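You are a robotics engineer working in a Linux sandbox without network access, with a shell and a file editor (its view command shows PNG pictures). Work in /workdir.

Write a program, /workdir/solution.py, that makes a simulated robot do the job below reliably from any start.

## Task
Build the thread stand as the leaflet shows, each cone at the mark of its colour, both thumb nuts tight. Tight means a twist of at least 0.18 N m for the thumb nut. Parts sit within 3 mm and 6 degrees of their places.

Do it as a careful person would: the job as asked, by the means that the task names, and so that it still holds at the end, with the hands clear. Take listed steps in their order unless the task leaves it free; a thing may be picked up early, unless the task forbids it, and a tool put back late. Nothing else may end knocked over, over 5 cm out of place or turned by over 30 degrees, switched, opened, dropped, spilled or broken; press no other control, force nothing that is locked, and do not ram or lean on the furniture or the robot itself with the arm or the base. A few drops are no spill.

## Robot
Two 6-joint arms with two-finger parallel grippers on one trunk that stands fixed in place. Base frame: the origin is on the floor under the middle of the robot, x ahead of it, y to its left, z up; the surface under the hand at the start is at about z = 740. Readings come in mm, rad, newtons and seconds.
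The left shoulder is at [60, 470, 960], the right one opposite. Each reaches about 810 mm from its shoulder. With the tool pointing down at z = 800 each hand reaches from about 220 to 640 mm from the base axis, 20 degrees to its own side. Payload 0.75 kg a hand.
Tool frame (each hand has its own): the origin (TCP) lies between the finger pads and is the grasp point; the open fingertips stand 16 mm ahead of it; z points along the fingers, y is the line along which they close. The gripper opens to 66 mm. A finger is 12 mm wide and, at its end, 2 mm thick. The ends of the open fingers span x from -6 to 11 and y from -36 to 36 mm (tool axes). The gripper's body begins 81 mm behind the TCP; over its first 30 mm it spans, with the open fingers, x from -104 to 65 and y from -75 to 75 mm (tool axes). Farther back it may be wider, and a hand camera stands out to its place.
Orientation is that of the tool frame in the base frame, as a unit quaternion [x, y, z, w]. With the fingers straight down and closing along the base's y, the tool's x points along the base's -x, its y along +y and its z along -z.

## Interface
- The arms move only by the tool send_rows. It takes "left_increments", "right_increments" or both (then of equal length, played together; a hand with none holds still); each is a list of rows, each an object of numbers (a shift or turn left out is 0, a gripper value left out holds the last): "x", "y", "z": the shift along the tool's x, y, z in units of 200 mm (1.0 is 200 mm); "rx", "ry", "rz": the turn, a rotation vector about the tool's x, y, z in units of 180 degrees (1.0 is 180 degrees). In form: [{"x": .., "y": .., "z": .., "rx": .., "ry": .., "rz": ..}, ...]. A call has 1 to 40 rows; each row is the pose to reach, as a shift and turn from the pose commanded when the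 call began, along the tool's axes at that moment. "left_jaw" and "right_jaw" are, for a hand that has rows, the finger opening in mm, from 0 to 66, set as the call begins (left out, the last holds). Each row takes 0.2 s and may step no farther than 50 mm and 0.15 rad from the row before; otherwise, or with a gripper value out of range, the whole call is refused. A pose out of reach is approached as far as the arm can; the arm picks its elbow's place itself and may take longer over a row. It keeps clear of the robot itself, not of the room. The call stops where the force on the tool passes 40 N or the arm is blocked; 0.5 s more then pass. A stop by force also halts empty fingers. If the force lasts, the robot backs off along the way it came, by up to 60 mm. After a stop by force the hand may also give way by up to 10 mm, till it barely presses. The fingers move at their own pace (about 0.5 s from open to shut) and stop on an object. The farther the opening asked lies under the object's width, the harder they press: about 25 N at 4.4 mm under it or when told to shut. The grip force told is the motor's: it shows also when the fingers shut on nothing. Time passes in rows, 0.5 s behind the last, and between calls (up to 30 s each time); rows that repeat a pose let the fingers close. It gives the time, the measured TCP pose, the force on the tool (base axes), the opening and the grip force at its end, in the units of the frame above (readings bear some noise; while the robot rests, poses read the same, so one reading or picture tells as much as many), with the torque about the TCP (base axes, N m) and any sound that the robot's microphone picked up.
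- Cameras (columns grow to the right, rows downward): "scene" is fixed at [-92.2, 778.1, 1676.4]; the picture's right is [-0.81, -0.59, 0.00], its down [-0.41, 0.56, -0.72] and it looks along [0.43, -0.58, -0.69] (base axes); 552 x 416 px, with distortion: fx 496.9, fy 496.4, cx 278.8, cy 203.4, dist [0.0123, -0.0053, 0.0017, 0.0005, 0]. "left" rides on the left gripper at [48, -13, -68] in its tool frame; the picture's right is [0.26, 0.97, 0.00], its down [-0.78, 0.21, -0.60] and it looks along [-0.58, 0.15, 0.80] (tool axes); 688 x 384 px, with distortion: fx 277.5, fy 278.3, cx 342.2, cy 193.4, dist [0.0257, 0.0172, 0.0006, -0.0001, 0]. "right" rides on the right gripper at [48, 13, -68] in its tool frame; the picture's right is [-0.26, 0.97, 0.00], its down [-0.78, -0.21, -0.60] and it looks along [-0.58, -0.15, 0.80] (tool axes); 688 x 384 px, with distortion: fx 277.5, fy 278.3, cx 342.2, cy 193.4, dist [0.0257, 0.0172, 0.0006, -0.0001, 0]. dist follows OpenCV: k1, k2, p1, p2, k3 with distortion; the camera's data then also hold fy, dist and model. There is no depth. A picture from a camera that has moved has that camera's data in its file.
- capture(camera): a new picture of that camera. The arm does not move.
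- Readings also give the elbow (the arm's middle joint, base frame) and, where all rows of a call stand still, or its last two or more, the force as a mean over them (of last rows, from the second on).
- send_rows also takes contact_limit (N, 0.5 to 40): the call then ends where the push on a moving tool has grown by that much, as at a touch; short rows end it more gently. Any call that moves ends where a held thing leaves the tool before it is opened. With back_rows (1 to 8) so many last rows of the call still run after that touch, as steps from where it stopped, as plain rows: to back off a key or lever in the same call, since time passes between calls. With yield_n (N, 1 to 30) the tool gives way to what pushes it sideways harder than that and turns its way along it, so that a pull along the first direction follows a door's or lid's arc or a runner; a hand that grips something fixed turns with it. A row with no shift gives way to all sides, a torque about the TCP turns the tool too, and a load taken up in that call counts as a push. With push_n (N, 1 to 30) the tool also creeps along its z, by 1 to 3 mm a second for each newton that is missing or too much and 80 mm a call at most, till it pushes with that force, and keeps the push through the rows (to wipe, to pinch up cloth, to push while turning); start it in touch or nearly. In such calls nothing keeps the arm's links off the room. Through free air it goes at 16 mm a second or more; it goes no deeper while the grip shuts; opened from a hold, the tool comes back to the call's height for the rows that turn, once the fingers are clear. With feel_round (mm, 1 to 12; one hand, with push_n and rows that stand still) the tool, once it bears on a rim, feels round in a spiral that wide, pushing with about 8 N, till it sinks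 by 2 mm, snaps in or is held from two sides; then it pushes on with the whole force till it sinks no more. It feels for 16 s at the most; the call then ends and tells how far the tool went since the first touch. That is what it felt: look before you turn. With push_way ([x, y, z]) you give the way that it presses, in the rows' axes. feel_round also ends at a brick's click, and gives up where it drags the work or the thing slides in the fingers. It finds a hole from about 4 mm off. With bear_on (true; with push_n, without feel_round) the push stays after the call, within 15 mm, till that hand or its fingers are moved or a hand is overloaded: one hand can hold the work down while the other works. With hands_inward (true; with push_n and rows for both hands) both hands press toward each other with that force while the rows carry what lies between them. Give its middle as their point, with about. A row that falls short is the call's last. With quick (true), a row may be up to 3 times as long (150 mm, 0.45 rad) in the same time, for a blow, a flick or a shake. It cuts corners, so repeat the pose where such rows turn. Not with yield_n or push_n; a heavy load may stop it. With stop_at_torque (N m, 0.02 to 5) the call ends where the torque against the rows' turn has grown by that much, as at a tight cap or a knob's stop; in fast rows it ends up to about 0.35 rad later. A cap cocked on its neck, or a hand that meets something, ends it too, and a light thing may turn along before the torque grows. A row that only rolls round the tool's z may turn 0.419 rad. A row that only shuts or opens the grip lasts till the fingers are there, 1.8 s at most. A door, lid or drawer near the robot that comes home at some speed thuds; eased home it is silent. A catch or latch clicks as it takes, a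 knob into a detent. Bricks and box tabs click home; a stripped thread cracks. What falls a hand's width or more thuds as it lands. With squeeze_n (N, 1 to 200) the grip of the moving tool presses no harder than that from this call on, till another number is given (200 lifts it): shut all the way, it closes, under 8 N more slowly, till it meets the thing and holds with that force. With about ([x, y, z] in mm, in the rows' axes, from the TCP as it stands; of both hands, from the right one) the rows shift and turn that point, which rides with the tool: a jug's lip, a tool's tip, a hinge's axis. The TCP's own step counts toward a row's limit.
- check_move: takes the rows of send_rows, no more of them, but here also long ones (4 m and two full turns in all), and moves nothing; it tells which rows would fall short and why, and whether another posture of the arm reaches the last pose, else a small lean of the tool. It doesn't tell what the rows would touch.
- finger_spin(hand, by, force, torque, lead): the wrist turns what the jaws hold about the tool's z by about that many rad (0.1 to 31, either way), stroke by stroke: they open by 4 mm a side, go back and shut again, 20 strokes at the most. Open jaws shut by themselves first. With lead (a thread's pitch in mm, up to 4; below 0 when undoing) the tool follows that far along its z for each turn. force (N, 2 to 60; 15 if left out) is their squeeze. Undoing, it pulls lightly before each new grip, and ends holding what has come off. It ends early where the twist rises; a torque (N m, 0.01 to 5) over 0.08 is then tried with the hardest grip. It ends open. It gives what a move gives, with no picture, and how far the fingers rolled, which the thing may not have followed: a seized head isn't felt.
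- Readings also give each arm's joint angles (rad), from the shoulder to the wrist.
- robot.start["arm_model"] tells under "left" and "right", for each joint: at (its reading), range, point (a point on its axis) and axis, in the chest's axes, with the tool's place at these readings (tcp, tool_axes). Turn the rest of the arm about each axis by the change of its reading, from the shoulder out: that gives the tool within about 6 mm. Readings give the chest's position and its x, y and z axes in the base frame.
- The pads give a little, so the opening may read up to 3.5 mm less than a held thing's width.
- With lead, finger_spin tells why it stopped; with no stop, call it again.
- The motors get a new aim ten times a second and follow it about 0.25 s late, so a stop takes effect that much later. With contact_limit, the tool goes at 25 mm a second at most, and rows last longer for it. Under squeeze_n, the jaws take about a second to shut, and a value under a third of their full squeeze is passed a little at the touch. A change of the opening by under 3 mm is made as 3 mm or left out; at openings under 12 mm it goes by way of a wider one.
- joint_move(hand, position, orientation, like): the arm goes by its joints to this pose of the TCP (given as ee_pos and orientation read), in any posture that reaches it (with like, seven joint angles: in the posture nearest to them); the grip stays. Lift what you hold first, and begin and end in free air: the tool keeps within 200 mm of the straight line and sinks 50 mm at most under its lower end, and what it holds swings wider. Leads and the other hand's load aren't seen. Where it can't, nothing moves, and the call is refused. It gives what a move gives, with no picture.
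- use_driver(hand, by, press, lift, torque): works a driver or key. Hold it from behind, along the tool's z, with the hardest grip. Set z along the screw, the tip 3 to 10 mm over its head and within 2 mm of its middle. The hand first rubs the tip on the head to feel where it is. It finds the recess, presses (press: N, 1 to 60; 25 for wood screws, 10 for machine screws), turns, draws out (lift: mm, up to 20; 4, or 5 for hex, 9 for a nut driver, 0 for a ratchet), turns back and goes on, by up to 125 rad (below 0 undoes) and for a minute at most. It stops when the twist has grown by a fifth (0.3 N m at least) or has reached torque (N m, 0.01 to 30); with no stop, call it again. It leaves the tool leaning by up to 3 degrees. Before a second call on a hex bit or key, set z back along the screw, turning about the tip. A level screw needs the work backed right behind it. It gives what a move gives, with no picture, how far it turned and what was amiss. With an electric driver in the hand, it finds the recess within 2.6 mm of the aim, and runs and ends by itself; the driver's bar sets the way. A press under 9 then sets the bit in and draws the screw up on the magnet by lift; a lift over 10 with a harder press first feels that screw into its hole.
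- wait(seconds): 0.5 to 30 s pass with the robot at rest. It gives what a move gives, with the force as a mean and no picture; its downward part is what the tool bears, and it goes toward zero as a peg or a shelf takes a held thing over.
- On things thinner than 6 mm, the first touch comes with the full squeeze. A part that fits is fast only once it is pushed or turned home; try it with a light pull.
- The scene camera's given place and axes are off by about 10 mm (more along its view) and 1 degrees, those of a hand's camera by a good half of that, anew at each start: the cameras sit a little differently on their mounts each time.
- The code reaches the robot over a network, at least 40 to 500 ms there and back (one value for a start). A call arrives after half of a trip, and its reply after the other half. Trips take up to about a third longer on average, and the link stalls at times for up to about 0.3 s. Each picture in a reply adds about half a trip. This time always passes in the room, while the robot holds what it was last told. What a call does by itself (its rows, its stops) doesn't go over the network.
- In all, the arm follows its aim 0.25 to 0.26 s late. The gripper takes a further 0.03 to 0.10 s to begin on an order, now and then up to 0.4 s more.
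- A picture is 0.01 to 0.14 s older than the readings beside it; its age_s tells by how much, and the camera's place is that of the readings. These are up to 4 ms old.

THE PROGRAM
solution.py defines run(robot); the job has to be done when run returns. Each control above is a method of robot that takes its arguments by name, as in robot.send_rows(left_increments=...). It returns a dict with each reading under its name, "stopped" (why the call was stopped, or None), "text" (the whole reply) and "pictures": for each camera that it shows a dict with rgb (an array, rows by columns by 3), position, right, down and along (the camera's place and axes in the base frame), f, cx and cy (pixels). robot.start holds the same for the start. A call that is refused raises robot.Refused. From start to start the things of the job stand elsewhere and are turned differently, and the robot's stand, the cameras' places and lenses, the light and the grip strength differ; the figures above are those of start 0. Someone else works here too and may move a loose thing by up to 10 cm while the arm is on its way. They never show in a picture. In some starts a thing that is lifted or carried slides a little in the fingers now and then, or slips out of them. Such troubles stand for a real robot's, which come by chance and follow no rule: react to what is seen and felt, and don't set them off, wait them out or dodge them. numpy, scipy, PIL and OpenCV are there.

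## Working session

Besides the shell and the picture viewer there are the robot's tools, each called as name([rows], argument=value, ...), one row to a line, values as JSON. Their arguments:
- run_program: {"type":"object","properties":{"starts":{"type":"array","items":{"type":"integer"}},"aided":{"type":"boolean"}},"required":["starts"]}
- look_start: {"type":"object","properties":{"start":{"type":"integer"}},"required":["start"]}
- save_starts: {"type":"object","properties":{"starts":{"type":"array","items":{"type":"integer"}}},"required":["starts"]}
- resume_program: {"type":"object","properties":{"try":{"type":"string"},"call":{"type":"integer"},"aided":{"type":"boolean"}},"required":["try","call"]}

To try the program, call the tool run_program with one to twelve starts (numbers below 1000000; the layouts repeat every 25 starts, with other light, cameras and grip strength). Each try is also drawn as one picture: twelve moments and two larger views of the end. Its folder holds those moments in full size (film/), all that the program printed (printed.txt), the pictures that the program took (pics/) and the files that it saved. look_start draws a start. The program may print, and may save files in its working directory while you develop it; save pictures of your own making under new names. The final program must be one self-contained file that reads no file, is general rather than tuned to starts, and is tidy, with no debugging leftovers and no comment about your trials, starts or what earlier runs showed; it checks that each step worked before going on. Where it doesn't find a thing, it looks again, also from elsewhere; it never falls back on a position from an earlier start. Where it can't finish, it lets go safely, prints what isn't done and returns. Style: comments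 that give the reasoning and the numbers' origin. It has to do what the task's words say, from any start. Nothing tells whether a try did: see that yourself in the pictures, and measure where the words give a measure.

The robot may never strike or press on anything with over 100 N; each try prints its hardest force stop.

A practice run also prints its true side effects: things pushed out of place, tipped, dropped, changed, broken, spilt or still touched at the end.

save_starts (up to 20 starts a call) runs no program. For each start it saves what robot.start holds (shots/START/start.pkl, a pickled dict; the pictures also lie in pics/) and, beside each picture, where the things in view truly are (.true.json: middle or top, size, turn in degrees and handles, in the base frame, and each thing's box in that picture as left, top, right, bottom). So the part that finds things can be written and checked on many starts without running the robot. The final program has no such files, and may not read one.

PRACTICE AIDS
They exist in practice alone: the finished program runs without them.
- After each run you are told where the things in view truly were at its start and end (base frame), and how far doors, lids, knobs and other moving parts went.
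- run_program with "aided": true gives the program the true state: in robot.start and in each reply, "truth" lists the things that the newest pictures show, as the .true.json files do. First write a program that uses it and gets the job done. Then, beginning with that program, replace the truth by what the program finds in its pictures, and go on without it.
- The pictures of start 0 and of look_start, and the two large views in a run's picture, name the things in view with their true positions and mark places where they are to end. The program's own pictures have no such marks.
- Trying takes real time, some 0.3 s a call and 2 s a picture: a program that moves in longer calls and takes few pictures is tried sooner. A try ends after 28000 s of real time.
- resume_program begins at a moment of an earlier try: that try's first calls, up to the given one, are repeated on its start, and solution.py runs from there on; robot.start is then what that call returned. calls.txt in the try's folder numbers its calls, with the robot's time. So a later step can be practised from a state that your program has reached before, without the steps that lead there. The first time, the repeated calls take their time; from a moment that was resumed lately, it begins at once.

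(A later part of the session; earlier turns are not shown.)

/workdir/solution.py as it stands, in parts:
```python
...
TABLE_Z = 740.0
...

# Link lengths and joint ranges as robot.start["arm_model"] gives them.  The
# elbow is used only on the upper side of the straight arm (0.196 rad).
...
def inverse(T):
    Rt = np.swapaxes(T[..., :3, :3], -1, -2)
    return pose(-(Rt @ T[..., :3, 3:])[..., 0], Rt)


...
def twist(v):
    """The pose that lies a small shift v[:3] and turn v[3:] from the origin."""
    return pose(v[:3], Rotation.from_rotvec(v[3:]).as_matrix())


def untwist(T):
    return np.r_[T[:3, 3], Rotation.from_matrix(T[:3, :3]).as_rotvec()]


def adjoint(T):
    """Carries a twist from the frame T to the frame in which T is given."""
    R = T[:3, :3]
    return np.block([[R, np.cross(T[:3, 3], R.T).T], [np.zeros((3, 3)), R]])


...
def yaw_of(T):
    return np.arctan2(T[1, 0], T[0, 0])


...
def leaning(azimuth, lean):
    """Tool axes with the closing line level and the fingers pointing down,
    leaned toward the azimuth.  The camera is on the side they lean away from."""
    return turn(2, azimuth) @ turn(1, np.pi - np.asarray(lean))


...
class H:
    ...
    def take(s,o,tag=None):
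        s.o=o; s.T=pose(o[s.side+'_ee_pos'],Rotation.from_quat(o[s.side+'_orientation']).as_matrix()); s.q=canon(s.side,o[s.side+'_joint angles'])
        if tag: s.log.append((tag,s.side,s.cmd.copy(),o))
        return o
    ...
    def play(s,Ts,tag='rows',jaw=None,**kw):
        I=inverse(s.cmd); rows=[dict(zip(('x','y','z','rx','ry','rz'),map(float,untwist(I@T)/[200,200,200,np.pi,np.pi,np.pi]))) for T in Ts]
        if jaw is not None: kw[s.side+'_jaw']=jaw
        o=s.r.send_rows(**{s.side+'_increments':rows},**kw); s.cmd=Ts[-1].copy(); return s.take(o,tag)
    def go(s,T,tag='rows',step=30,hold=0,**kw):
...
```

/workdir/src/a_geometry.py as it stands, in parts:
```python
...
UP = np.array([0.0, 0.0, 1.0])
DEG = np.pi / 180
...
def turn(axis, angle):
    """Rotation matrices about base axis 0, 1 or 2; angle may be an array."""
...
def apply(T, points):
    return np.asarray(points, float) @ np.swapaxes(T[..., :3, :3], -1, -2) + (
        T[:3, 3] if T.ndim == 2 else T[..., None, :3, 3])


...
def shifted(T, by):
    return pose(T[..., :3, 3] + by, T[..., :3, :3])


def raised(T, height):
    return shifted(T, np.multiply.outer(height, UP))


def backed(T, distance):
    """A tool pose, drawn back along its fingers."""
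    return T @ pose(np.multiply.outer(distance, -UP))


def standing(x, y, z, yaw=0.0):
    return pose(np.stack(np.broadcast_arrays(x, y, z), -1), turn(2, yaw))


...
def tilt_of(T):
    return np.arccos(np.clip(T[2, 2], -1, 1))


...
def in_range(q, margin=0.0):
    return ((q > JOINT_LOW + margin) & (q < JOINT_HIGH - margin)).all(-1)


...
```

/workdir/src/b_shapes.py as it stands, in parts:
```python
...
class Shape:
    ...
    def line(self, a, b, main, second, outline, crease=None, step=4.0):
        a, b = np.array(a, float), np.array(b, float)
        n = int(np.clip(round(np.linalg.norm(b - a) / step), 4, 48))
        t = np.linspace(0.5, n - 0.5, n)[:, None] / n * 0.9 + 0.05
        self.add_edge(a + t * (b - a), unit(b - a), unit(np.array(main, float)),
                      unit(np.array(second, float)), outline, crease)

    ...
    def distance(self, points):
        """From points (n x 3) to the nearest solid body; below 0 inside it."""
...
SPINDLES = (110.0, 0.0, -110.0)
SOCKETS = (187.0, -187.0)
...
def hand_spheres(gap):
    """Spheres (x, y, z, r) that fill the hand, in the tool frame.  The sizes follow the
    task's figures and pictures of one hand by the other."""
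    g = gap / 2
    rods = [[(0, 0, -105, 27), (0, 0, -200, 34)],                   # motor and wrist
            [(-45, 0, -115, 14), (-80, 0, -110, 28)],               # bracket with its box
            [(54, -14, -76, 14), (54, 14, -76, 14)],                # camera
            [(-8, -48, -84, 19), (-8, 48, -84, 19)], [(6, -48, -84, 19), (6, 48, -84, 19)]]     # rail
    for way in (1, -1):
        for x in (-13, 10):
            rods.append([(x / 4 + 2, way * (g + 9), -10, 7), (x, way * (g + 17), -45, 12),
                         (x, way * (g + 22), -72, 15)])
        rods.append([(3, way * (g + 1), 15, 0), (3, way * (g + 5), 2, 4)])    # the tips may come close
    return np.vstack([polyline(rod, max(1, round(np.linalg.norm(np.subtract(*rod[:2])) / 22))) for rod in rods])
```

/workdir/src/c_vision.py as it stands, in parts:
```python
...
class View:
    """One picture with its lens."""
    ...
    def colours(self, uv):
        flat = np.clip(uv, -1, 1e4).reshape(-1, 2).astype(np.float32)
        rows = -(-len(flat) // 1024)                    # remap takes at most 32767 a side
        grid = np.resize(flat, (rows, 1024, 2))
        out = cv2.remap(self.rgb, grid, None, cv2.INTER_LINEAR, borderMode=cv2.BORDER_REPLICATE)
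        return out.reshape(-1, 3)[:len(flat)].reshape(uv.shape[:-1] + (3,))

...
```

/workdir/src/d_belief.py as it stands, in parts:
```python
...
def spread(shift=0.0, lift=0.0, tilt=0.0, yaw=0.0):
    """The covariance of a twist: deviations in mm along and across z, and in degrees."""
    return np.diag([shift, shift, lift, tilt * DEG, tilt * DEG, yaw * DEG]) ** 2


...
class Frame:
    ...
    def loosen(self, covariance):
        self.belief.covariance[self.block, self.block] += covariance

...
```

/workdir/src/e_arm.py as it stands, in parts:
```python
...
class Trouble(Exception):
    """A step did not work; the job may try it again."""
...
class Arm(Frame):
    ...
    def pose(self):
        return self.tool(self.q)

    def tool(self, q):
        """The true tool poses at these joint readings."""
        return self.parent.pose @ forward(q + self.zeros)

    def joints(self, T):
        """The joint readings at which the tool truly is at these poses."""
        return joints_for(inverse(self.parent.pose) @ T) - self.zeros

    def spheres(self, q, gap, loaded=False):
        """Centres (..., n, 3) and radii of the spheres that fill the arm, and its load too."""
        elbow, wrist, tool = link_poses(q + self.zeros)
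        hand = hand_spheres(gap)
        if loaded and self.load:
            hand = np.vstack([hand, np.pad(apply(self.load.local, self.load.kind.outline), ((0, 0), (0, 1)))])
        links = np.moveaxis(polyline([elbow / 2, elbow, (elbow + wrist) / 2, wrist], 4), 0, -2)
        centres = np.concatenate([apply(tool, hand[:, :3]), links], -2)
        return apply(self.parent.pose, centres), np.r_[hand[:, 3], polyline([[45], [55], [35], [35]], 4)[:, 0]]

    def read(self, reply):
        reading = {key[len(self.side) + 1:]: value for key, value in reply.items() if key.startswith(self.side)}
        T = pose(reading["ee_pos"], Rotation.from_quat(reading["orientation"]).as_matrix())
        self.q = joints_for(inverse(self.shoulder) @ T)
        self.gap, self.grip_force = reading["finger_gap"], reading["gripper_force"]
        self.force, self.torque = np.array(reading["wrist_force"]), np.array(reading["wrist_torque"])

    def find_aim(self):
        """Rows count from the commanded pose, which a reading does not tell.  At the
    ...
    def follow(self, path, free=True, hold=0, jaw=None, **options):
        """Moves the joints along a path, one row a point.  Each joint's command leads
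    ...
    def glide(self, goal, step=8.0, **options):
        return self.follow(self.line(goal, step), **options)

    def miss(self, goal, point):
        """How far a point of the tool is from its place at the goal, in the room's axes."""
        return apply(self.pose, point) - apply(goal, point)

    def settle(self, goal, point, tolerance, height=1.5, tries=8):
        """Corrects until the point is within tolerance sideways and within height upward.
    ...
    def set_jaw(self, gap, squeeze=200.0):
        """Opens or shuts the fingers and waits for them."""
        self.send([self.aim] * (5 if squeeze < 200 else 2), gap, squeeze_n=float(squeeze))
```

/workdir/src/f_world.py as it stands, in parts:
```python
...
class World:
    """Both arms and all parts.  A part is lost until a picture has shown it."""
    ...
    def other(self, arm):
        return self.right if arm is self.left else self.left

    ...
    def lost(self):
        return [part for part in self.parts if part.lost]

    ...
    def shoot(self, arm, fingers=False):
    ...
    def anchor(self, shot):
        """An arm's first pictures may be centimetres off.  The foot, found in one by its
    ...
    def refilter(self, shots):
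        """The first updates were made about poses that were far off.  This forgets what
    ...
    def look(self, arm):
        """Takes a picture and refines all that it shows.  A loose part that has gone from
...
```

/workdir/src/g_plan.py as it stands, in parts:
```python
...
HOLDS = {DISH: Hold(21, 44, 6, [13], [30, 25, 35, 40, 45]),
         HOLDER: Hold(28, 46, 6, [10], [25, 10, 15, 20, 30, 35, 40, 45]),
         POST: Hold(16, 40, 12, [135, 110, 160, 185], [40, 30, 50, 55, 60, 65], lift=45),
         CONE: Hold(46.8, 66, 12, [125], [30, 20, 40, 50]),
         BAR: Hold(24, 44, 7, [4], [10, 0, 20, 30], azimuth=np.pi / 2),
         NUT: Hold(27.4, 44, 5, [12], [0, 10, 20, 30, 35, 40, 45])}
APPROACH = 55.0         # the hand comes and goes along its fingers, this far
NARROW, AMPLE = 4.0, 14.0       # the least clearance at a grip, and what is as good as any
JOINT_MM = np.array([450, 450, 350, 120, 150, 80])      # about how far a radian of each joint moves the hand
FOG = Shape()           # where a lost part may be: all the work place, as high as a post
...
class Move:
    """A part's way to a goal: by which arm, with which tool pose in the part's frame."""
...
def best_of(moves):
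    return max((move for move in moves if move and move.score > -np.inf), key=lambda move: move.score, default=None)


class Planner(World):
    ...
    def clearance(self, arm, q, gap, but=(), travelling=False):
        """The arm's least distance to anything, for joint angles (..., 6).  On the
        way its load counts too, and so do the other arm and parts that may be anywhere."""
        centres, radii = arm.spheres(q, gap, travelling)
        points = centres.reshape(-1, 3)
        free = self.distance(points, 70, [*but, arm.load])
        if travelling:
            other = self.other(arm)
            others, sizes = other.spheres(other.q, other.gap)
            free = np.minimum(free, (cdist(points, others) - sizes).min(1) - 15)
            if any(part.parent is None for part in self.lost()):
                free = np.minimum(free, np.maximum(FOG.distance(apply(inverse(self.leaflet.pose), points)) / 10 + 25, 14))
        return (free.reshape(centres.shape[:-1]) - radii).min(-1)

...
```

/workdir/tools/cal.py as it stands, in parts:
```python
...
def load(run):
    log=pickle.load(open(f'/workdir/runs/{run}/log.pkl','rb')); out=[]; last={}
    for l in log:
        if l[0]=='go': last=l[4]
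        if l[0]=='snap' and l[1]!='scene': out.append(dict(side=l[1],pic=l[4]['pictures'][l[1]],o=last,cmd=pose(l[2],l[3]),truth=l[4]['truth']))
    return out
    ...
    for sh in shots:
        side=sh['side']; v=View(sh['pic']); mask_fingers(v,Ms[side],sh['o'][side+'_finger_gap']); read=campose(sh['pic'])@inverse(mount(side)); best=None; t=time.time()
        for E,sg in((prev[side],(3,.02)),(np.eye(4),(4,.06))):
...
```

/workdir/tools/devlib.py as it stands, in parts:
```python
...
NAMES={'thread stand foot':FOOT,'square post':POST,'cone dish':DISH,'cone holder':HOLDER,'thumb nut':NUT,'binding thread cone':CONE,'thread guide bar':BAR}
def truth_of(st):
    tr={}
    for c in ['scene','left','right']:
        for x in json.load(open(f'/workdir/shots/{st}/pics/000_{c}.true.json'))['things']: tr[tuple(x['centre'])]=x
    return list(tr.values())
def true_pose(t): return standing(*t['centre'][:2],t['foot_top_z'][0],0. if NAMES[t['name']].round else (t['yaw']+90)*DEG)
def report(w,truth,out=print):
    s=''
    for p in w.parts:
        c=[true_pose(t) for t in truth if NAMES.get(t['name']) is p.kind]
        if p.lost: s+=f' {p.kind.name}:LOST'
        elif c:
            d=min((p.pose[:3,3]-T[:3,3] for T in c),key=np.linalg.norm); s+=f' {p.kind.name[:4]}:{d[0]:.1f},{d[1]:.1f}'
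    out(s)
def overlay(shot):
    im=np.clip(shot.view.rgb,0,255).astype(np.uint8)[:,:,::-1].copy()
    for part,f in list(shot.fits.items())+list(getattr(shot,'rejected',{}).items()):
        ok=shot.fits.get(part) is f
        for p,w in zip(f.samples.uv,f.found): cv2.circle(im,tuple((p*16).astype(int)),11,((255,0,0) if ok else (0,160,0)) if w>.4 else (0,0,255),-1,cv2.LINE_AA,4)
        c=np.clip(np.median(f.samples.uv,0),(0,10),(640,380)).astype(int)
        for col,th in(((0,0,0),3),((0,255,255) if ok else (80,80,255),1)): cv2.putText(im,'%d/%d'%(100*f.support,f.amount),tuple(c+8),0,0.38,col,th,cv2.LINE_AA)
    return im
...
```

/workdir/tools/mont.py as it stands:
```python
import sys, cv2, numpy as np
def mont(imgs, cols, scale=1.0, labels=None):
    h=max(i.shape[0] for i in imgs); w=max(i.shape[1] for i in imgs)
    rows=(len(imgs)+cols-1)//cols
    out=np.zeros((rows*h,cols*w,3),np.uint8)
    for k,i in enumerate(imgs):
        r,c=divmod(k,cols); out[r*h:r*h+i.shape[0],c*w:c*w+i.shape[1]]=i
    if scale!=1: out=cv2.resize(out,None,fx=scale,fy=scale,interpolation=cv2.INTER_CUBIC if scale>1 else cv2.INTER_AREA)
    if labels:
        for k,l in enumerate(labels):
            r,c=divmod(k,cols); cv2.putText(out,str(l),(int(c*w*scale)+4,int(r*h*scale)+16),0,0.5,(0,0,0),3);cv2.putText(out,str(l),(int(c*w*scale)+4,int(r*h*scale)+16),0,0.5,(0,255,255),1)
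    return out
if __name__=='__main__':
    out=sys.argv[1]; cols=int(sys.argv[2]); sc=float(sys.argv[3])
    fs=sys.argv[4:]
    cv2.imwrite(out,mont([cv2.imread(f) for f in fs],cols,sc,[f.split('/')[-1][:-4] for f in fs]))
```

```bash
cd /workdir && python - <<'E'
s=open('src/b_shapes.py').read()
s=s.replace("rods.append([(3, way * (g + 1), 15, 0), (3, way * (g + 5), 2, 4)])    # the tips may come close","rods.append([(3, way * (g + 1), 16, 0), (3, way * (g + 4), 2, 0)])    # the tips, as points")
open('src/b_shapes.py','w').write(s)
s=open('src/e_arm.py').read()
s=s.replace("np.pad(apply(self.load.local, self.load.kind.outline), ((0, 0), (0, 1)))","np.insert(apply(self.load.local, self.load.kind.outline), 3, 2.0, 1)")
open('src/e_arm.py','w').write(s)
s=open('src/g_plan.py').read()
a=s.index("        return (free.reshape(centres.shape[:-1]) - radii).min(-1)")
s=s[:a]+'''        # The fingertips are placed by sight, and need only a third of the room.
        return ((free.reshape(centres.shape[:-1]) - radii) * np.where(radii > 0, 1, 1 if travelling else 3)).min(-1)

    def rate(self, arm, kind, stands, grips, rise, but=()):
        """For parts standing at these poses (n) and these grips (m): the score of the best
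        of the part's turns, and that turned grip.  The hand has to come in along its
        fingers and go up by rise, with room and well within its joints' ranges."""
        turned = kind.turns @ grips[:, None]
        T = stands[:, None, None] @ turned
        scores = np.where(in_range(arm.joints(T), 0.04), 0.0, -np.inf)
        for index in np.array_split(np.flatnonzero(scores == 0), 1 + (scores == 0).sum() // 300):
            at = T.reshape(-1, 4, 4)[index]
            q = arm.joints(np.array([at, backed(at, APPROACH / 2), backed(at, APPROACH),
                                     raised(at, rise / 2), raised(at, rise + 12)]))
            room = np.full(len(at), -np.inf)
            possible = in_range(q, 0.04).all(0)
            if possible.any():
                room[possible] = self.clearance(arm, q[:, possible], HOLDS[kind].opening, but).min(0)
            strain = (12 * np.maximum(0.6 - q[..., 2], 0) + 12 * np.maximum(0.45 - q[..., 4], 0)
                      + 1.5 * np.abs(q[..., 3]) + 0.7 * np.abs(q[..., 5])).max(0)
            scores.flat[index] = np.where(room > NARROW, np.minimum(room, AMPLE) - strain, -np.inf)
        return scores.max(-1), turned[np.arange(len(grips)), scores.argmax(-1)]

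    def ways_to_hold(self, arm, part, T, rise, but=()):
        """The score and the grip for each way to hold the part at one pose."""
        hold = HOLDS[part.kind]
        scores, grips = self.rate(arm, part.kind, T[None], hold.grips, rise, but)
        return scores[0] - hold.costs, grips[0]

    def link(self, arm, part, scores, stands, rise, but=()):
        """Given the scores of the ways to hold at one end of a move: for each of these
        poses at its other end, the best score of the whole move and that way's number."""
        hold, usable = HOLDS[part.kind], np.flatnonzero(scores > -np.inf)
        if not len(usable) or not len(stands):
            return np.full(len(stands), -np.inf), np.zeros(len(stands), int)
        there = self.rate(arm, part.kind, stands, hold.grips[usable], rise, [part, *but])[0] - hold.costs[usable]
        both = 0.8 * np.minimum(there, scores[usable]) + 0.1 * (there + scores[usable])
        return both.max(1), usable[both.argmax(1)]

    def moves(self, part, stands, rise, but=()):
        """For each of these poses, the best single move that takes the part there."""
        found = []
        for arm in self.arms:
            picks, grips = self.ways_to_hold(arm, part, part.pose, HOLDS[part.kind].lift, but)
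            found.append([Move(score, arm, part, grips[way], stand)
                          for score, way, stand in zip(*self.link(arm, part, picks, stands, rise, but), stands)])
        return [best_of(options) for options in zip(*found)]

    def spots(self, part, wanted=lambda points: True, count=60):
        """Some of the free places on the bench where the part could stand."""
        x, y = np.meshgrid(np.arange(-385, -20, 10.0), np.arange(-370, 400, 10.0))
        points = apply(self.leaflet.pose, np.c_[x.ravel(), y.ravel(), np.zeros(x.size)])
        rim = part.kind.radius * turn(2, np.arange(16) * np.pi / 8)[:, :, 0]
        body = np.vstack([rim, rim / 2, (0, 0, 0)]) + 13 * UP
        room = self.distance((points[:, None] + body).reshape(-1, 3), 30, [part]).reshape(len(points), -1).min(1)
        return pose(self.random.permutation(points[(room > 9) & wanted(points)])[:count])

    def relay(self, part, goal, rise, but=()):
        """The best move to a spot from which another grip or the other hand can go on."""
        lift = HOLDS[part.kind].lift
        takers, givers = ({arm: self.ways_to_hold(arm, part, *end)[0] for arm in self.arms}
                          for end in ((part.pose, lift, but), (goal, rise, [part, *but])))

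        def within_reach(points):
            near = {arm: np.linalg.norm(points - arm.shoulder[:3, 3], axis=1) < 760 for arm in self.arms}
            return np.all([np.any([near[arm] & (ends[arm].max() > -np.inf) for arm in self.arms], 0)
                           for ends in (takers, givers)], 0)

        spots = self.spots(part, within_reach)
        onward = np.max([self.link(arm, part, givers[arm], spots, lift, but)[0] for arm in self.arms], 0)
        moves = self.moves(part, spots[onward > -np.inf], lift, but)
        for move, score in zip(moves, onward[onward > -np.inf]):
            if move:
                move.score = min(move.score, score)
        return best_of(moves)

    def route(self, arm, goal, but=()):
        """Joint angles row by row from the arm to the goal.  A lazy roadmap: the shortest way
        through random poses is checked, and costs more the closer it passes to anything."""
        def room(q):
            return self.clearance(arm, q, arm.gap, but, True)

        def along(a, b):
            return np.linspace(nodes[a], nodes[b], int(lengths[a, b] / 10) + 2)

        ends = np.array([arm.q, goal])
        share = np.clip(self.random.uniform(-0.3, 1.3, (500, 1)), 0, 1)
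        scale = self.random.uniform(15, 130, (500, 1))
        T = shifted(arm.tool(arm.q + share * (goal - arm.q)), scale * (self.random.standard_normal((500, 3)) + (-0.3, 0, 0.8)))
        T[:, :3, :3] = turn(2, self.random.normal(0, scale[:, 0] / 300)) @ T[:, :3, :3]
        vias = arm.joints(T)
        vias = vias[in_range(vias, 0.05)]
        nodes = np.vstack([ends, vias[room(vias) > 14][:160]])
        least = np.r_[np.minimum(room(ends) - 1.5, 11), np.full(len(nodes) - 2, 11)]
        lengths = cdist(nodes * JOINT_MM, nodes * JOINT_MM)
        costs, checked = lengths + 60, {}
        for _ in range(600):
            total, before = dijkstra(costs, indices=0, return_predecessors=True)
            if total[1] > 1e6:
                break
            legs, b = [], 1
            while b:
                legs, b = [(before[b], b), *legs], before[b]
            if all(leg in checked for leg in legs):
                return np.vstack([paced(along(a, b), lengths[a, b], checked[a, b]) for a, b in legs])
            for a, b in set(legs) - set(checked):
                free = room(along(a, b))
                checked[a, b], checked[b, a] = free, free[::-1]
                floor = np.minimum(11, np.minimum(*(least[end] + 0.15 * np.linalg.norm((along(a, b) - nodes[end]) * JOINT_MM, axis=1) for end in (a, b))))
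                costs[a, b] = costs[b, a] = costs[a, b] + (1e7 if (free < floor).any() else 1.5 * np.maximum(32 - free, 0).sum())
        raise Trouble(f"the {arm.side} arm finds no free way")


def paced(line, length, room):
    """Rows along a straight line of joint angles: slower where there is little room,
    and starting and ending gently, since the arm lags and would cut the corner."""
    marks, done, rows = np.linspace(0, length, len(line)), 0.0, []
    while done < length:
        near = room[np.abs(marks - done - 15) < 45].min()
        done += min(np.clip(near, 12, 42), 12 + 0.8 * done, 6 + 0.55 * (length - done))
        rows.append(line[0] + (line[-1] - line[0]) * min(done / length, 1))
    return np.array(rows + [line[-1]])
'''
open('src/g_plan.py','w').write(s)
E
cat > tools/offplan.py <<'E'
import glob,pickle,sys,time,json
for f in sorted(glob.glob('/workdir/src/[a-g]_*.py')): exec(open(f).read())
exec(open('/workdir/tools/devlib.py').read())
class Fake:
    def __init__(s,start): s.start=start
def setup(st,cls=None):
    w=(cls or Planner)(Fake(pickle.load(open(f'/workdir/shots/{st}/start.pkl','rb')))); tr=truth_of(st)
    for t in tr:
        if t['name'] in NAMES: next(p for p in w.of(NAMES[t['name']]) if p.lost).stand(true_pose(t),spread())
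    a,b=(p.pose[:3,3] for p in w.of(POST)); w.rack.stand(standing(*(a+b)[:2]/2,740,np.arctan2(*(b-a)[1::-1])),spread())
    w.rests.stand(raised(w.bar.pose,-14),spread()); w.leaflet.stand(standing(650,55+50*round((w.foot.pose[1,3]-55)/50-.01),740),spread())
    return w
def lean_of(T): return round(180-tilt_of(T)/DEG)
if __name__=='__main__':
  for st in map(int,sys.argv[1:]):
    w=setup(st); s=f'{st}:'; t=time.time()
    for kind,ys,z,rise in((DISH,SPINDLES,14.2,101),(HOLDER,SPINDLES,34.7,81),(POST,SOCKETS[::-1],14.2,25),(CONE,SPINDLES[::-1],17,98),(BAR,[0],229,22)):
        todo=[w.foot.pose@pose((0,y,z)) for y in ys]; loose=w.of(kind); s+=' | '
        for _ in range(8):
            if not todo: break
            goals=todo[:1] if kind is CONE else todo
            m=best_of(m for p in loose for m in w.moves(p,np.array(goals),rise))
            if m: s+=f'{m.arm.side[0].upper()}{lean_of(m.grip)}:{m.score:.0f} '; m.part.stand(m.goal,spread()); loose.remove(m.part); todo=[g for g in todo if not np.allclose(g,m.goal)]; continue
            m=best_of(w.relay(p,g,rise) for p in loose for g in goals)
            if m: s+=f'({m.arm.side[0]}{lean_of(m.grip)}:{m.score:.0f}@{m.goal[0,3]:.0f},{m.goal[1,3]:.0f}) '; m.part.stand(m.goal,spread()); continue
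            s+='FAIL '
            for p,g in zip(loose,todo): p.stand(g,spread())
            break
    print(s,'%.0fs'%(time.time()-t),flush=True)
E
(python tools/offplan.py 0 1 2 3 4 5 6 7 8 9 > /tmp/a.txt &  python tools/offplan.py 10 11 12 13 14 15 16 17 18 19 > /tmp/b.txt; wait); cat /tmp/a.txt /tmp/b.txt
```

```text
0: | R30:14 R30:12 (r30:12@265,-165) L30:12  | L25:12 L20:9 FAIL  | L40:11 L40:11  | L30:11 L20:10 L20:10  | L10:13  5s
1: | R30:13 R30:12 L40:10  | L25:14 L25:13 L25:12  | L40:11 L40:11  | L30:11 L20:10 L20:9  | L10:13  2s
2: | R30:12 R40:11 L40:10  | L25:14 L25:12 L25:9  | L40:11 L40:11  | L30:11 L20:10 L20:9  | L10:13  2s
3: | R30:14 L30:12 (r30:12@345,-135) L30:12  | L25:14 L25:12 L25:12  | L40:11 L40:11  | L30:10 L20:10 L20:9  | L10:13  11s
4: | R30:14 R30:12 FAIL  | L25:13 L25:12 L40:10  | L40:11 L40:10  | L30:11 L20:10 L20:9  | L10:13  2s
5: | R30:14 R40:11 (r30:12@345,-145) L30:12  | L25:13 L25:13 L30:11  | L40:11 L40:11  | L30:10 L20:10 L20:9  | L10:13  7s
6: | R30:13 R30:12 (r30:12@265,-75) L30:12  | L25:14 R35:13 L25:9  | L40:11 L40:11  | L30:11 L20:10 L20:9  | L10:13  8s
7: | R30:14 L30:12 (r25:12@425,-105) L30:12  | L25:14 L25:13 L25:12  | L40:10 L40:11  | L30:11 L20:10 L20:10  | L10:13  13s
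8: | R30:14 R30:12 (r30:9@285,-205) L40:9  | L25:14 R30:12 L25:12  | L40:11 L50:6  | L30:10 L20:10 L20:9  | L10:13  3s
9: | R30:13 R30:12 (r30:12@285,-125) L30:12  | L25:14 L25:14 (r35:11@555,-5) L30:11  | L40:11 L40:10  | L30:11 L20:10 L20:9  | L10:13  15s
10: | R30:14 R30:12 (r30:10@275,-195) L40:10  | L25:14 L25:13 L25:12  | L40:11 L50:4  | L30:11 L20:10 L20:9  | L10:13  3s
11: | R30:14 R30:12 (r30:12@265,-85) L30:12  | L25:13 R45:5 FAIL  | L40:11 L50:8  | L30:10 L20:10 L20:9  | L10:13  4s
12: | R35:12 R30:12 (r30:12@265,-165) L30:12  | L25:13 L25:12 L20:5  | L40:11 (l40:12@285,-185) L50:11  | L30:11 L20:10 L20:9  | L10:12  9s
13: | R35:13 L30:12 (r25:12@435,-105) L30:12  | L25:14 L25:12 FAIL  | L40:11 L40:11  | L30:11 L20:10 L20:9  | L10:13  8s
14: | R30:13 R30:12 (r30:12@305,-175) L30:12  | L25:12 L30:12 L35:11  | L40:11 L50:9  | L30:11 L20:10 L20:9  | L10:13  5s
15: | R30:14 L30:12 L35:11  | L25:13 L25:12 L25:12  | L30:10 L40:11  | L30:11 L20:10 L20:10  | L10:12  5s
16: | R30:12 R30:12 (r35:5@315,-195) L40:9  | L25:13 R25:12 FAIL  | L40:11 L40:11  | L30:11 L20:10 L20:10  | L10:13  3s
17: | R30:14 R30:12 (r30:12@265,-145) L30:12  | L25:14 L25:13 FAIL  | L40:11 L50:8  | L30:11 L20:10 L20:10  | L10:13  8s
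18: | R30:14 L30:12 (r30:12@305,-95) L30:12  | L25:14 L25:12 FAIL  | L40:11 L40:11  | L30:10 L20:10 L20:10  | L10:13  11s
19: | R30:13 R30:12 (r30:12@265,-145) L30:12  | L25:14 L25:13 L40:3  | L40:11 (l40:11@285,-185) L50:11  | L30:10 L30:10 L20:9  | L20:12  11s
```

```bash
cd /workdir && cat > src/h_job.py <<'E'
# ----------------------------------------------------------------------------
# Handling: looking round, picking, carrying and fitting parts.
# ----------------------------------------------------------------------------

# Tool poses (x, y, z, azimuth, lean), higher than any part, whose pictures cover the work place.
SURVEY = {"left": [(300, 200, 1080, 0, 5), (420, 140, 1060, 10, 10), (440, 420, 1070, -10, 15),
                   (270, 450, 1080, -25, 0)],
          "right": [(400, -100, 1040, 45, 15), (270, -40, 1080, 10, 0), (400, -220, 1050, 10, 12),
                    (270, -260, 1060, 15, 0)]}
PARKED = {"left": (250, 560, 1060, 0, 5), "right": (250, -400, 1040, 0, 5)}

# In the fingers, about the point of the pinch: how well a part sits, and how it may slip.
GRIP_SPREAD = np.diag([0.5, 0.3, 0.5, 0.4 * DEG, 1.0 * DEG, 0.5 * DEG]) ** 2
GRIP_SLACK = np.diag([3.0, 0.4, 3.0, 1.0 * DEG, 6.0 * DEG, 1.0 * DEG]) ** 2


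def tool_at(x, y, z, azimuth, lean):
    return pose((x, y, z), leaning(azimuth * DEG, lean * DEG))


class Place:
    """Where a part belongs.  It goes on from rise mm higher up."""

    def __init__(self, name, kind, parent, local, rise=0.0):
        self.name, self.kind, self.parent, self.local, self.rise = name, kind, parent, local, rise
        self.part = None

    @property
    def pose(self):
        return self.parent.pose @ self.local if self.parent else self.local


class Handler(Planner):
    def travel(self, arm, T, but=()):
        arm.find_aim()
        arm.follow(self.route(arm, arm.joints(T), but))

    def park(self, arm):
        T = tool_at(*PARKED[arm.side])
        if np.linalg.norm((arm.pose - T)[:3, 3]) > 40:
            self.travel(arm, T)

    def survey(self):
        """Finds the parts, and with them where each arm truly is."""
        shots = []
        self.park(self.right)
        for arm in self.arms:
            for place in SURVEY[arm.side]:
                self.travel(arm, tool_at(*place))
                shots.append(self.shoot(arm, fingers=True))
            self.park(arm)
            if not any(self.anchor(shot) for shot in shots if shot.arm is arm):
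                raise Trouble(f"the {arm.side} camera does not show the foot")
        for shot in shots:
            self.match(shot, self.foot)
            self.match(shot, self.leaflet)
        self.find(shots)
        self.refilter(shots)

    def pick(self, move):
        arm, part, hold, planned = move.arm, move.part, HOLDS[move.part.kind], move.part.pose
        self.park(self.other(arm))
        if arm.gap > hold.opening + 3:
            arm.set_jaw(hold.opening)
        self.travel(arm, backed(part.pose @ move.grip, APPROACH))
        if arm.gap < hold.opening - 3:
            arm.set_jaw(hold.opening)
        seen = False
        for distance in (APPROACH / 3, 0):
            seen |= part in self.look(arm).fits
            if part.lost or np.linalg.norm((part.pose - planned)[:3, 3]) > 8:
                raise Trouble(f"the {part.kind.name} has been moved")
            arm.glide(backed(part.pose @ move.grip, distance))
        arm.settle(part.pose @ move.grip, hold.pinch, 1.0, 1.5)
        arm.set_jaw(0)
        if not -4 < arm.gap - hold.width < 2:
            arm.set_jaw(hold.opening)
            arm.glide(backed(arm.pose, APPROACH))
            raise Trouble(f"the fingers missed the {part.kind.name}")
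        # The pads centre the part and set it parallel to themselves.
        pinch = pose(hold.pinch)
        off = untwist(inverse(arm.pose @ pinch) @ part.pose @ move.grip @ pinch) * (1, 0, 1, 0, 1, 0)
        carry = adjoint(move.grip @ pinch)
        part.put(arm, pinch @ twist(off) @ inverse(move.grip @ pinch), carry @ GRIP_SPREAD @ carry.T)
        part.slack, arm.load = carry @ GRIP_SLACK @ carry.T, part
        arm.glide(raised(arm.pose, hold.lift), 5, free=False)
        self.check_load(arm)

    def check_load(self, arm):
        shot = self.look(arm)
        if arm.gap < HOLDS[arm.load.kind].width - 5:
            raise Trouble(f"the {arm.load.kind.name} slipped out of the fingers")

    def put(self, arm, place):
        part, hold = arm.load, HOLDS[arm.load.kind]
        scores, grips = self.rate(arm, part.kind, place.pose[None], inverse(part.local)[None], place.rise)
        if scores[0, 0] == -np.inf:
            raise Trouble(f"the {part.kind.name} cannot be set down as it is held")
        turned = grips[0, 0] @ part.local

        def tool(height, offset=(0, 0)):
            return shifted(place.pose @ turned, (*offset, height)) @ inverse(part.local)

        def base():
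            return part.local[:3, 3]

        self.travel(arm, tool(place.rise + 14))
        self.check_load(arm)
        offset = (0, 0)
        if place.rise:
            arm.glide(tool(place.rise + 5), 4)
            self.check_load(arm)
            for offset in [(0, 0), *(r * turn(2, a)[:2, 0] for r, n in ((1.2, 6), (2.4, 10)) for a in np.arange(n) * 2 * np.pi / n)]:
                arm.settle(tool(place.rise + 3, offset), base(), 0.45)
                arm.glide(tool(place.rise - 9, offset), 2.5, free=False)
                if arm.miss(tool(place.rise - 9), base())[2] < 4:
                    break
                arm.glide(tool(place.rise + 6, offset), 4, free=False)
            else:
                raise Trouble(f"the {part.kind.name} does not go on")
            self.look(arm)
        height = arm.miss(tool(0), base())[2]
        for level in np.linspace(height, -2.5, int(height / 25) + 2)[1:]:
            arm.glide(tool(level, offset), 5, free=False)
        self.look(arm)
        arm.set_jaw(hold.opening)
        arm.load = None
        if place.parent:
            part.put(place.parent, place.local @ turned, spread(0.3, 3, 0.5, 0.5))
            part.slack, place.part = spread(0.5, 4, 1, 1), part
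            self.foot.loosen(FOOT.level(0.5))
        else:
            part.stand(part.pose * (1, 1, 1, 0) + pose((*part.pose[:2, 3], TABLE_Z)) * (0, 0, 0, 1), part.kind.level(2))
            part.local[:3, :3] = turn(2, yaw_of(part.local))
        arm.glide(backed(arm.pose, APPROACH), 7)
        self.look(arm)


class Job(Handler):
    def __init__(self, robot):
        super().__init__(robot)
        sides = ("left", "middle", "right")
        self.steps = [
            [Place(f"the {side} dish", DISH, self.foot, pose((0, y, PLATE_TOP)), SPINDLE_TOP - PLATE_TOP) for side, y in zip(sides, SPINDLES)],
            [Place(f"the {side} holder", HOLDER, self.foot, pose((0, y, PLATE_TOP + HUB_TOP)), SPINDLE_TOP - PLATE_TOP - HUB_TOP) for side, y in zip(sides, SPINDLES)],
        ]

    def advance(self):
        places = next(([place for place in step if not place.part] for step in self.steps if not all(place.part for place in step)), None)
        if not places:
            return False
        kind, rise = places[0].kind, places[0].rise
        loose = [part for part in self.of(kind) if all(place.part is not part for step in self.steps for place in step)]
        goals = np.array([place.pose for place in places])
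        options = [(move, place) for part in loose for move, place in zip(self.moves(part, goals, rise), places) if move]
        if options:
            move, place = max(options, key=lambda option: option[0].score)
        else:
            move = best_of(self.relay(part, goal, rise) for part in loose for goal in goals)
            if not move:
                raise Trouble("no way")
            place = Place("a spot", kind, None, move.goal)
        self.pick(move)
        self.put(move.arm, place)
        return True

    def build(self):
        if self.lost():
            self.survey()
        while self.advance():
            pass


def run(robot):
    Job(robot).build()
E
cat > tools/devrun.py <<'E'


# ============================ development wrapper ============================
exec(open('/workdir/tools/devlib.py').read())
import os, traceback
_LOG=open('log.txt','w',buffering=1)
def say(*a): print(*a,file=_LOG)
class _Rec:
    def __init__(s,r,n=0): s._r=r; s.start=r.start; s.Refused=r.Refused; s.n=n; s.last=r.start; s.t=0; s.f=open('replies.pkl','wb'); s.truth={}; s._save('start',{},r.start)
    def _save(s,name,kw,o):
        pickle.dump((s.n,name,kw,{k:({c:{a:b for a,b in p.items() if a!='rgb'} for c,p in v.items()} if k=='pictures' else v) for k,v in o.items()}),s.f); s.f.flush()
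    def __getattr__(s,name):
        if name.startswith('_'): raise AttributeError(name)
        f=getattr(s._r,name)
        def g(**kw):
            o=f(**kw); s.n+=1; s.t=o.get('time_s',s.t); s._save(name,kw,o)
            if name=='capture': s.truth=o.get('truth')
            else: s.last=o
            extra=[l for l in o['text'].split('\n') if not l.startswith(('time_s','left_','right_','chest','left joints','right joints','taken'))]
            if extra or o['stopped']: say(f'   #{s.n} {name}:',o['stopped'],extra)
            return o
        return g
    def __getstate__(s): return {}
def _wrap(cls,name,before=None,after=None):
    f=getattr(cls,name)
    def g(self,*a,**k):
        c=before(self,*a,**k) if before else None
        r=f(self,*a,**k)
        if after: after(self,r,c,*a,**k)
        return r
    setattr(cls,name,g)
def _tag(): return f'#{_R.n} t{_R.t:.0f}'
def _glide(arm,r,c,goal,step=8,**k):
    pt=arm.load.local[:3,3] if arm.load else np.zeros(3); m=arm.miss(goal,pt); z=apply(goal,pt)[2]
    say(f'   {_tag()} {arm.side[0]} glide z{z-740:.1f} miss {m} rot {untwist(inverse(goal)@arm.pose)[3:]/DEG} F {arm.force} g{arm.gap} lag {((arm.q-arm.aim)*1000).round().astype(int)}',r or '')
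_wrap(Arm,'glide',after=_glide)
_wrap(Arm,'set_jaw',after=lambda arm,r,c,*a,**k: say(f'   {_tag()} {arm.side[0]} jaw {a} -> {arm.gap} f{arm.grip_force} F {arm.force}'))
_wrap(Handler,'travel',before=lambda s,*a,**k:(time.process_time(),_R.t),after=lambda s,r,c,arm,T,*a,**k: say(f'  {_tag()} {arm.side[0]} travel {T[:3,3].round()} miss {arm.miss(T,np.zeros(3))} cpu {time.process_time()-c[0]:.1f} dur {_R.t-c[1]:.1f}'))
_wrap(Handler,'pick',before=lambda s,m,*a,**k: say(f'{_tag()} PICK {m.part.kind.name} at {m.part.pose[:3,3].round()} by {m.arm.side} lean {180-tilt_of(m.grip)/DEG:.0f} score {m.score:.1f}'))
_wrap(Handler,'put',before=lambda s,arm,place,*a,**k: say(f'{_tag()} PUT {place.name} at {place.pose[:3,3].round()}'))
def _shoot(s,shot,c,*a,**k): shot.n=_R.n; shot.rejected={}; _SHOTS.append(shot)
_SHOTS=[]
_wrap(World,'shoot',after=_shoot)
def _measure(shot,fit,c,kind,*a):
    shot.lastfit=fit
_wrap(Shot,'measure',after=_measure)
def _match(s,r,c,shot,part):
    if not r and getattr(shot,'lastfit',None): shot.rejected[part]=shot.lastfit
_wrap(World,'match',after=_match)
def _flush():
    os.makedirs('ov',exist_ok=True)
    for sh in _SHOTS: cv2.imwrite(f'ov/{sh.n:04d}.jpg',overlay(sh),[cv2.IMWRITE_JPEG_QUALITY,92])
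    _SHOTS.clear()
def _look_b(s,arm,*a,**k): return {p:(p.local.copy(),p.pose) for p in s.parts},time.process_time()
def _look(s,shot,c,arm,*a,**k):
    t=''
    for p in s.parts:
        d=untwist(inverse(c[0][p][0])@p.local); f=shot.fits.get(p)
        if p is arm.load or p is s.foot and f or np.abs(d[:3]).max()>.7 or p in shot.missed:
            g=f or shot.rejected.get(p)
            t+=f' {p.kind.name[:5]}'+('*' if p is arm.load else '')+(f'[{100*g.support:.0f}/{g.amount:.0f}]' if g else '')+('MISS' if p in shot.missed else '')+('LOST' if p.lost else '')+(f'{d[:3].round(1)}{(d[3:]/DEG).round(1)}' if np.abs(d[:3]).max()>.15 else '')
    say(f'  {_tag()} {arm.side[0]} look cpu {time.process_time()-c[1]:.1f}:{t}'); _flush()
_wrap(World,'look',before=_look_b,after=_look)
def _survey(s,*a,**k):
    _flush(); say('leaflet',s.leaflet.pose[:3,3],'zeros',[(a.zeros*1000).round() for a in s.arms])
    st=int(os.getcwd().split('start')[-1])%25
    if st<20: report(s,truth_of(st),say)
_wrap(Handler,'survey',after=_survey)
def _checkpoint(s,*a,**k):
    os.makedirs('ck',exist_ok=True)
    class P(pickle.Pickler):
        def persistent_id(_,o): return ('kind',o.name) if isinstance(o,Kind) else ('robot',) if isinstance(o,_Rec) else ('class',o.__name__) if isinstance(o,type) and globals().get(o.__name__) is o else None
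    P(open(f'ck/{_R.n:04d}.pkl','wb')).dump(s); say(f'== checkpoint {_R.n}')
_wrap(Job,'advance',before=_checkpoint)
def _restore(path,robot):
    kinds={k.name:k for k in globals().values() if isinstance(k,Kind)}
    class U(pickle.Unpickler):
        def persistent_load(_,i): return kinds[i[1]] if i[0]=='kind' else robot if i[0]=='robot' else globals()[i[1]]
    return U(open(path,'rb')).load()
_plain_run=run
def run(robot):
    global _R
    st=os.getcwd().split('start')[-1]; cfg=json.load(open('/workdir/resume.json')).get(st) if os.path.exists('/workdir/resume.json') and 'arm_model' not in robot.start or robot.start.get('time_s',1)>0 else None
    _R=_Rec(robot,cfg[1] if cfg else 0); t0=time.time()
    try:
        if cfg:
            job=_restore(f'/workdir/runs/{cfg[0]}/ck/{cfg[1]:04d}.pkl',_R)
            if os.path.exists('/workdir/tools/hook.py'): exec(open('/workdir/tools/hook.py').read(),globals()); hook(job)
            else: job.build()
        else: _plain_run(_R)
    except BaseException:
        say(traceback.format_exc()); print(traceback.format_exc()[-300:])
    _flush(); print(f'calls {_R.n} sim {_R.t:.0f} real {time.time()-t0:.0f} cpu {time.process_time():.0f}')
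E
cat > tools/mk.sh <<'E'
#!/bin/bash
# mk.sh [final]: builds solution.py from src/
cd /workdir
python - "$1" <<'P'
import glob,sys
s='\n\n\n'.join(open(f).read().strip('\n') for f in sorted(glob.glob('src/*.py')))+'\n'
if sys.argv[1]!='final': s+=open('tools/devrun.py').read()
open('solution.py','w').write(s); compile(s,'solution.py','exec'); print(len(s.split('\n')),'lines')
P
E
chmod +x tools/mk.sh; tools/mk.sh
cat > tools/fakesim.py <<'E'
# kinematic stand-in for the robot: checks that the program's calls are well formed
import sys,os,pickle
os.makedirs('/tmp/fake_start0',exist_ok=True); os.chdir('/tmp/fake_start0')
exec(open('/workdir/solution.py').read())
class Sim:
    class Refused(Exception): pass
    def __init__(s,st):
        s.start=pickle.load(open(f'/workdir/shots/{st}/start.pkl','rb')); s.o=dict(s.start); s.cmd={a:pose(s.o[a+'_ee_pos'],Rotation.from_quat(s.o[a+'_orientation']).as_matrix()) for a in('left','right')}; s.width=0
    def out(s):
        for a,T in s.cmd.items(): s.o[a+'_ee_pos']=T[:3,3].tolist(); s.o[a+'_orientation']=Rotation.from_matrix(T[:3,:3]).as_quat().tolist()
        s.o['text']=''; return dict(s.o,text='taken')
    def joint_move(s,hand,position,orientation): s.cmd[hand]=pose(position,Rotation.from_quat(orientation).as_matrix()); return s.out()
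    def send_rows(s,**k):
        for a in s.cmd:
            T0=s.cmd[a]
            for r in k.get(a+'_increments',[]):
                T=T0@twist(np.array([r.get(c,0) for c in('x','y','z','rx','ry','rz')])*np.repeat([200,np.pi],3)); d=untwist(inverse(s.cmd[a])@T)
                assert np.linalg.norm(d[:3])<50 and np.linalg.norm(d[3:])<.15,d
                s.cmd[a]=T; s.o['time_s']+=.2
            if a+'_jaw' in k: s.o[a+'_finger_gap']=max(k[a+'_jaw'],s.width)
        s.o['time_s']+=.5; return s.out()
    def capture(s,camera): return dict(text='taken',stopped=None,pictures=s.start['pictures'])
if __name__=='__main__':
    st=int(sys.argv[1]); sim=Sim(st); tr=truth_of(st)
    def find(w,shots):
        if not w.rack.lost: return
        for t in tr:
            if t['name'] in NAMES: next(p for p in w.of(NAMES[t['name']]) if p.lost).stand(true_pose(t),spread())
        a,b=(p.pose[:3,3] for p in w.of(POST)); w.rack.stand(standing(*(a+b)[:2]/2,740,np.arctan2(*(b-a)[1::-1])),spread())
        for p in w.of(POST): p.put(w.rack,inverse(w.rack.pose)@p.pose,spread())
        w.rests.stand(raised(w.bar.pose,-14),spread()); w.leaflet.stand(standing(650,55+50*round((w.foot.pose[1,3]-55)/50-.01),740),spread())
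        for i,c in enumerate(w.of(CONE)): c.colours=[(0,2,np.eye(3)[i]*100+20)]; w.foot.colours.append((i,2,np.eye(3)[i]*100+20))
    World.find=find; World.anchor=lambda *a:True; World.refilter=lambda *a:None
    def match(w,shot,part): shot.fits[part]=None; return True
    World.match=match; _flush=lambda:_SHOTS.clear(); View.fit=lambda *a:None
    _wrap(Handler,'pick',before=lambda s,m:setattr(sim,'width',HOLDS[m.part.kind].width))
    run(sim)
E
python tools/fakesim.py 1; grep -v -e glide -e look /tmp/fake_start0/log.txt | cut -c1-150 | head -70
```

```text
1664 lines
"<string>", line 1564, in build
  File "<string>", line 1598, in g
  File "<string>", line 1441, in survey
  File "<string>", line 1436, in park
  File "<string>", line 1598, in g
  File "<string>", line 1431, in travel
  File "<string>", line 1382, in route
Trouble: the right arm finds no free way

calls 1 sim 0 real 0 cpu 1
Traceback (most recent call last):
  File "<string>", line 1660, in run
  File "<string>", line 1570, in run
  File "<string>", line 1564, in build
  File "<string>", line 1598, in g
  File "<string>", line 1441, in survey
  File "<string>", line 1436, in park
  File "<string>", line 1598, in g
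  File "<string>", line 1431, in travel
  File "<string>", line 1382, in route
Trouble: the right arm finds no free way
```

```bash
cd /workdir && python - <<'E'
s=open('src/g_plan.py').read()
a=s.index("        points = centres.reshape(-1, 3)\n        free = self.distance(points, 70"); b=s.index("    def rate(")
s=s[:a]+'''        points, radii = centres.reshape(-1, 3), np.broadcast_to(radii, centres.shape[:-1]).ravel()
        free = self.distance(points, 70, [*but, arm.load]) - radii
        if travelling:
            other = self.other(arm)
            others, sizes = other.spheres(other.q, other.gap)
            free = np.minimum(free, (cdist(points, others) - sizes).min(1) - radii - 15)
            if self.lost():     # passing through the fog is possible, but dear
                free = np.minimum(free, np.maximum(FOG.distance(apply(inverse(self.leaflet.pose), points)) - radii, 15))
        else:
            free[radii == 0] *= 3       # the fingertips are placed by sight, and need less room
        return free.reshape(centres.shape[:-1]).min(-1)

'''+s[b:]
open('src/g_plan.py','w').write(s)
E
tools/mk.sh; python tools/fakesim.py 1; grep -v -e glide -e look /tmp/fake_start0/log.txt | cut -c1-150 | head -70
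```

```text
1665 lines
calls 159 sim 197 real 18 cpu 18
  #2 t3 r travel [ 250. -400. 1040.] miss [-2.12 -2.15  5.9 ] cpu 0.1 dur 3.1
  #4 t6 l travel [ 300.  200. 1080.] miss [-1.45  4.38 11.91] cpu 0.1 dur 2.5
  #6 t8 l travel [ 420.  140. 1060.] miss [1.34 0.09 3.15] cpu 0.1 dur 2.5
  #8 t11 l travel [ 440.  420. 1070.] miss [-1.97 -0.05  6.42] cpu 0.1 dur 3.3
  #10 t14 l travel [ 270.  450. 1080.] miss [-1.67  0.39  1.54] cpu 0.1 dur 2.3
  #12 t16 l travel [ 250.  560. 1060.] miss [-0.07 -0.33  0.8 ] cpu 0.1 dur 2.5
  #13 t20 r travel [ 400. -100. 1040.] miss [0.21 3.35 3.73] cpu 0.1 dur 3.9
  #15 t22 r travel [ 270.  -40. 1080.] miss [-0.91  0.44  1.45] cpu 0.0 dur 2.3
  #17 t25 r travel [ 400. -220. 1050.] miss [-0.99 -1.98  7.08] cpu 0.1 dur 2.9
  #19 t27 r travel [ 270. -260. 1060.] miss [-1.48 -0.74  2.36] cpu 0.1 dur 2.1
  #21 t30 r travel [ 250. -400. 1040.] miss [-0.2  -0.41  0.74] cpu 0.1 dur 2.5
leaflet [650. 105. 740.] zeros [array([0., 0., 0., 0., 0., 0.]), array([0., 0., 0., 0., 0., 0.])]
 foot:11.0,24.0 cone:13.0,40.0 cone:5.0,-41.0 cone:-4.0,43.0 post:4.0,54.0 post:5.0,61.0 bar:6.0,27.0 dish:-11.0,33.0 dish:29.0,37.0 dish:14.0,23.0 ho
== checkpoint 21
#21 t30 PICK dish at [ 690. -244.  740.] by right lean 30 score 13.1
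   #22 t31 r jaw (44,) -> 44.0 f0.0 F [ 0.4 -0.2 -0.3]
  #23 t36 r travel [ 660. -244.  811.] miss [0.67 0.54 0.98] cpu 0.1 dur 4.9
   #28 t39 r jaw (0,) -> 21 f0.0 F [ 0.4 -0.2 -0.3]
#30 t41 PUT the right dish at [446.  -6. 754.]
  #31 t45 r travel [445.  -7. 892.] miss [-0.01  0.14  1.31] cpu 1.2 dur 4.5
   #43 t55 r jaw (44,) -> 44.0 f0.0 F [ 0.4 -0.2 -0.3]
== checkpoint 45
#45 t58 PICK dish at [ 497. -173.  740.] by right lean 30 score 11.9
  #46 t61 r travel [ 467. -173.  811.] miss [ 0.05 -0.09 -0.02] cpu 0.2 dur 3.3
   #51 t64 r jaw (0,) -> 21 f0.0 F [ 0.4 -0.2 -0.3]
#53 t66 PUT the middle dish at [448. 104. 754.]
  #54 t72 r travel [447. 102. 892.] miss [-0.1   0.09  0.04] cpu 1.8 dur 5.9
   #66 t82 r jaw (44,) -> 44.0 f0.0 F [ 0.4 -0.2 -0.3]
== checkpoint 68
#68 t84 PICK dish at [ 312. -195.  740.] by left lean 40 score 10.2
  #69 t91 r travel [ 250. -400. 1040.] miss [-0.04 -0.03  0.02] cpu 1.5 dur 6.5
   #70 t92 l jaw (44,) -> 44.0 f0.1 F [0.2 0.2 0.1]
  #71 t100 l travel [ 292. -161.  805.] miss [-1.44 -2.2   2.1 ] cpu 0.8 dur 8.3
   #76 t103 l jaw (0,) -> 21 f0.1 F [0.2 0.2 0.1]
#78 t105 PUT the left dish at [450. 214. 754.]
  #79 t111 l travel [447. 212. 892.] miss [ 0.1  -0.08  0.96] cpu 1.9 dur 5.5
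   #91 t121 l jaw (44,) -> 44.0 f0.1 F [0.2 0.2 0.1]
== checkpoint 93
#93 t123 PICK holder at [587. 180. 740.] by left lean 25 score 13.7
  #94 t129 l travel [566. 192. 810.] miss [ 0.22 -0.1   0.22] cpu 2.3 dur 5.7
   #99 t132 l jaw (0,) -> 28 f0.1 F [0.2 0.2 0.1]
#101 t134 PUT the right holder at [446.  -6. 775.]
  #102 t138 l travel [445.  -5. 889.] miss [-0.36 -0.27 -0.03] cpu 0.9 dur 3.7
   #113 t146 l jaw (46,) -> 46.0 f0.1 F [0.2 0.2 0.1]
== checkpoint 115
#115 t148 PICK holder at [559. 103. 740.] by left lean 25 score 13.5
  #116 t152 l travel [538. 115. 810.] miss [ 0.01  0.02 -0.01] cpu 0.6 dur 3.5
   #121 t155 l jaw (0,) -> 28 f0.1 F [0.2 0.2 0.1]
#123 t157 PUT the middle holder at [448. 104. 775.]
  #124 t161 l travel [447. 105. 889.] miss [-0.13 -0.16  0.15] cpu 0.8 dur 4.1
   #135 t170 l jaw (46,) -> 46.0 f0.1 F [0.2 0.2 0.1]
== checkpoint 137
#137 t172 PICK holder at [610.  98. 740.] by left lean 25 score 12.4
  #138 t176 l travel [589. 110. 810.] miss [0. 0. 0.] cpu 1.6 dur 4.3
   #143 t180 l jaw (0,) -> 28 f0.1 F [0.2 0.2 0.1]
#145 t181 PUT the left holder at [450. 214. 775.]
  #146 t186 l travel [449. 214. 889.] miss [-0.05 -0.07 -0.  ] cpu 1.5 dur 4.7
   #157 t195 l jaw (46,) -> 46.0 f0.1 F [0.2 0.2 0.1]
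== checkpoint 159
```

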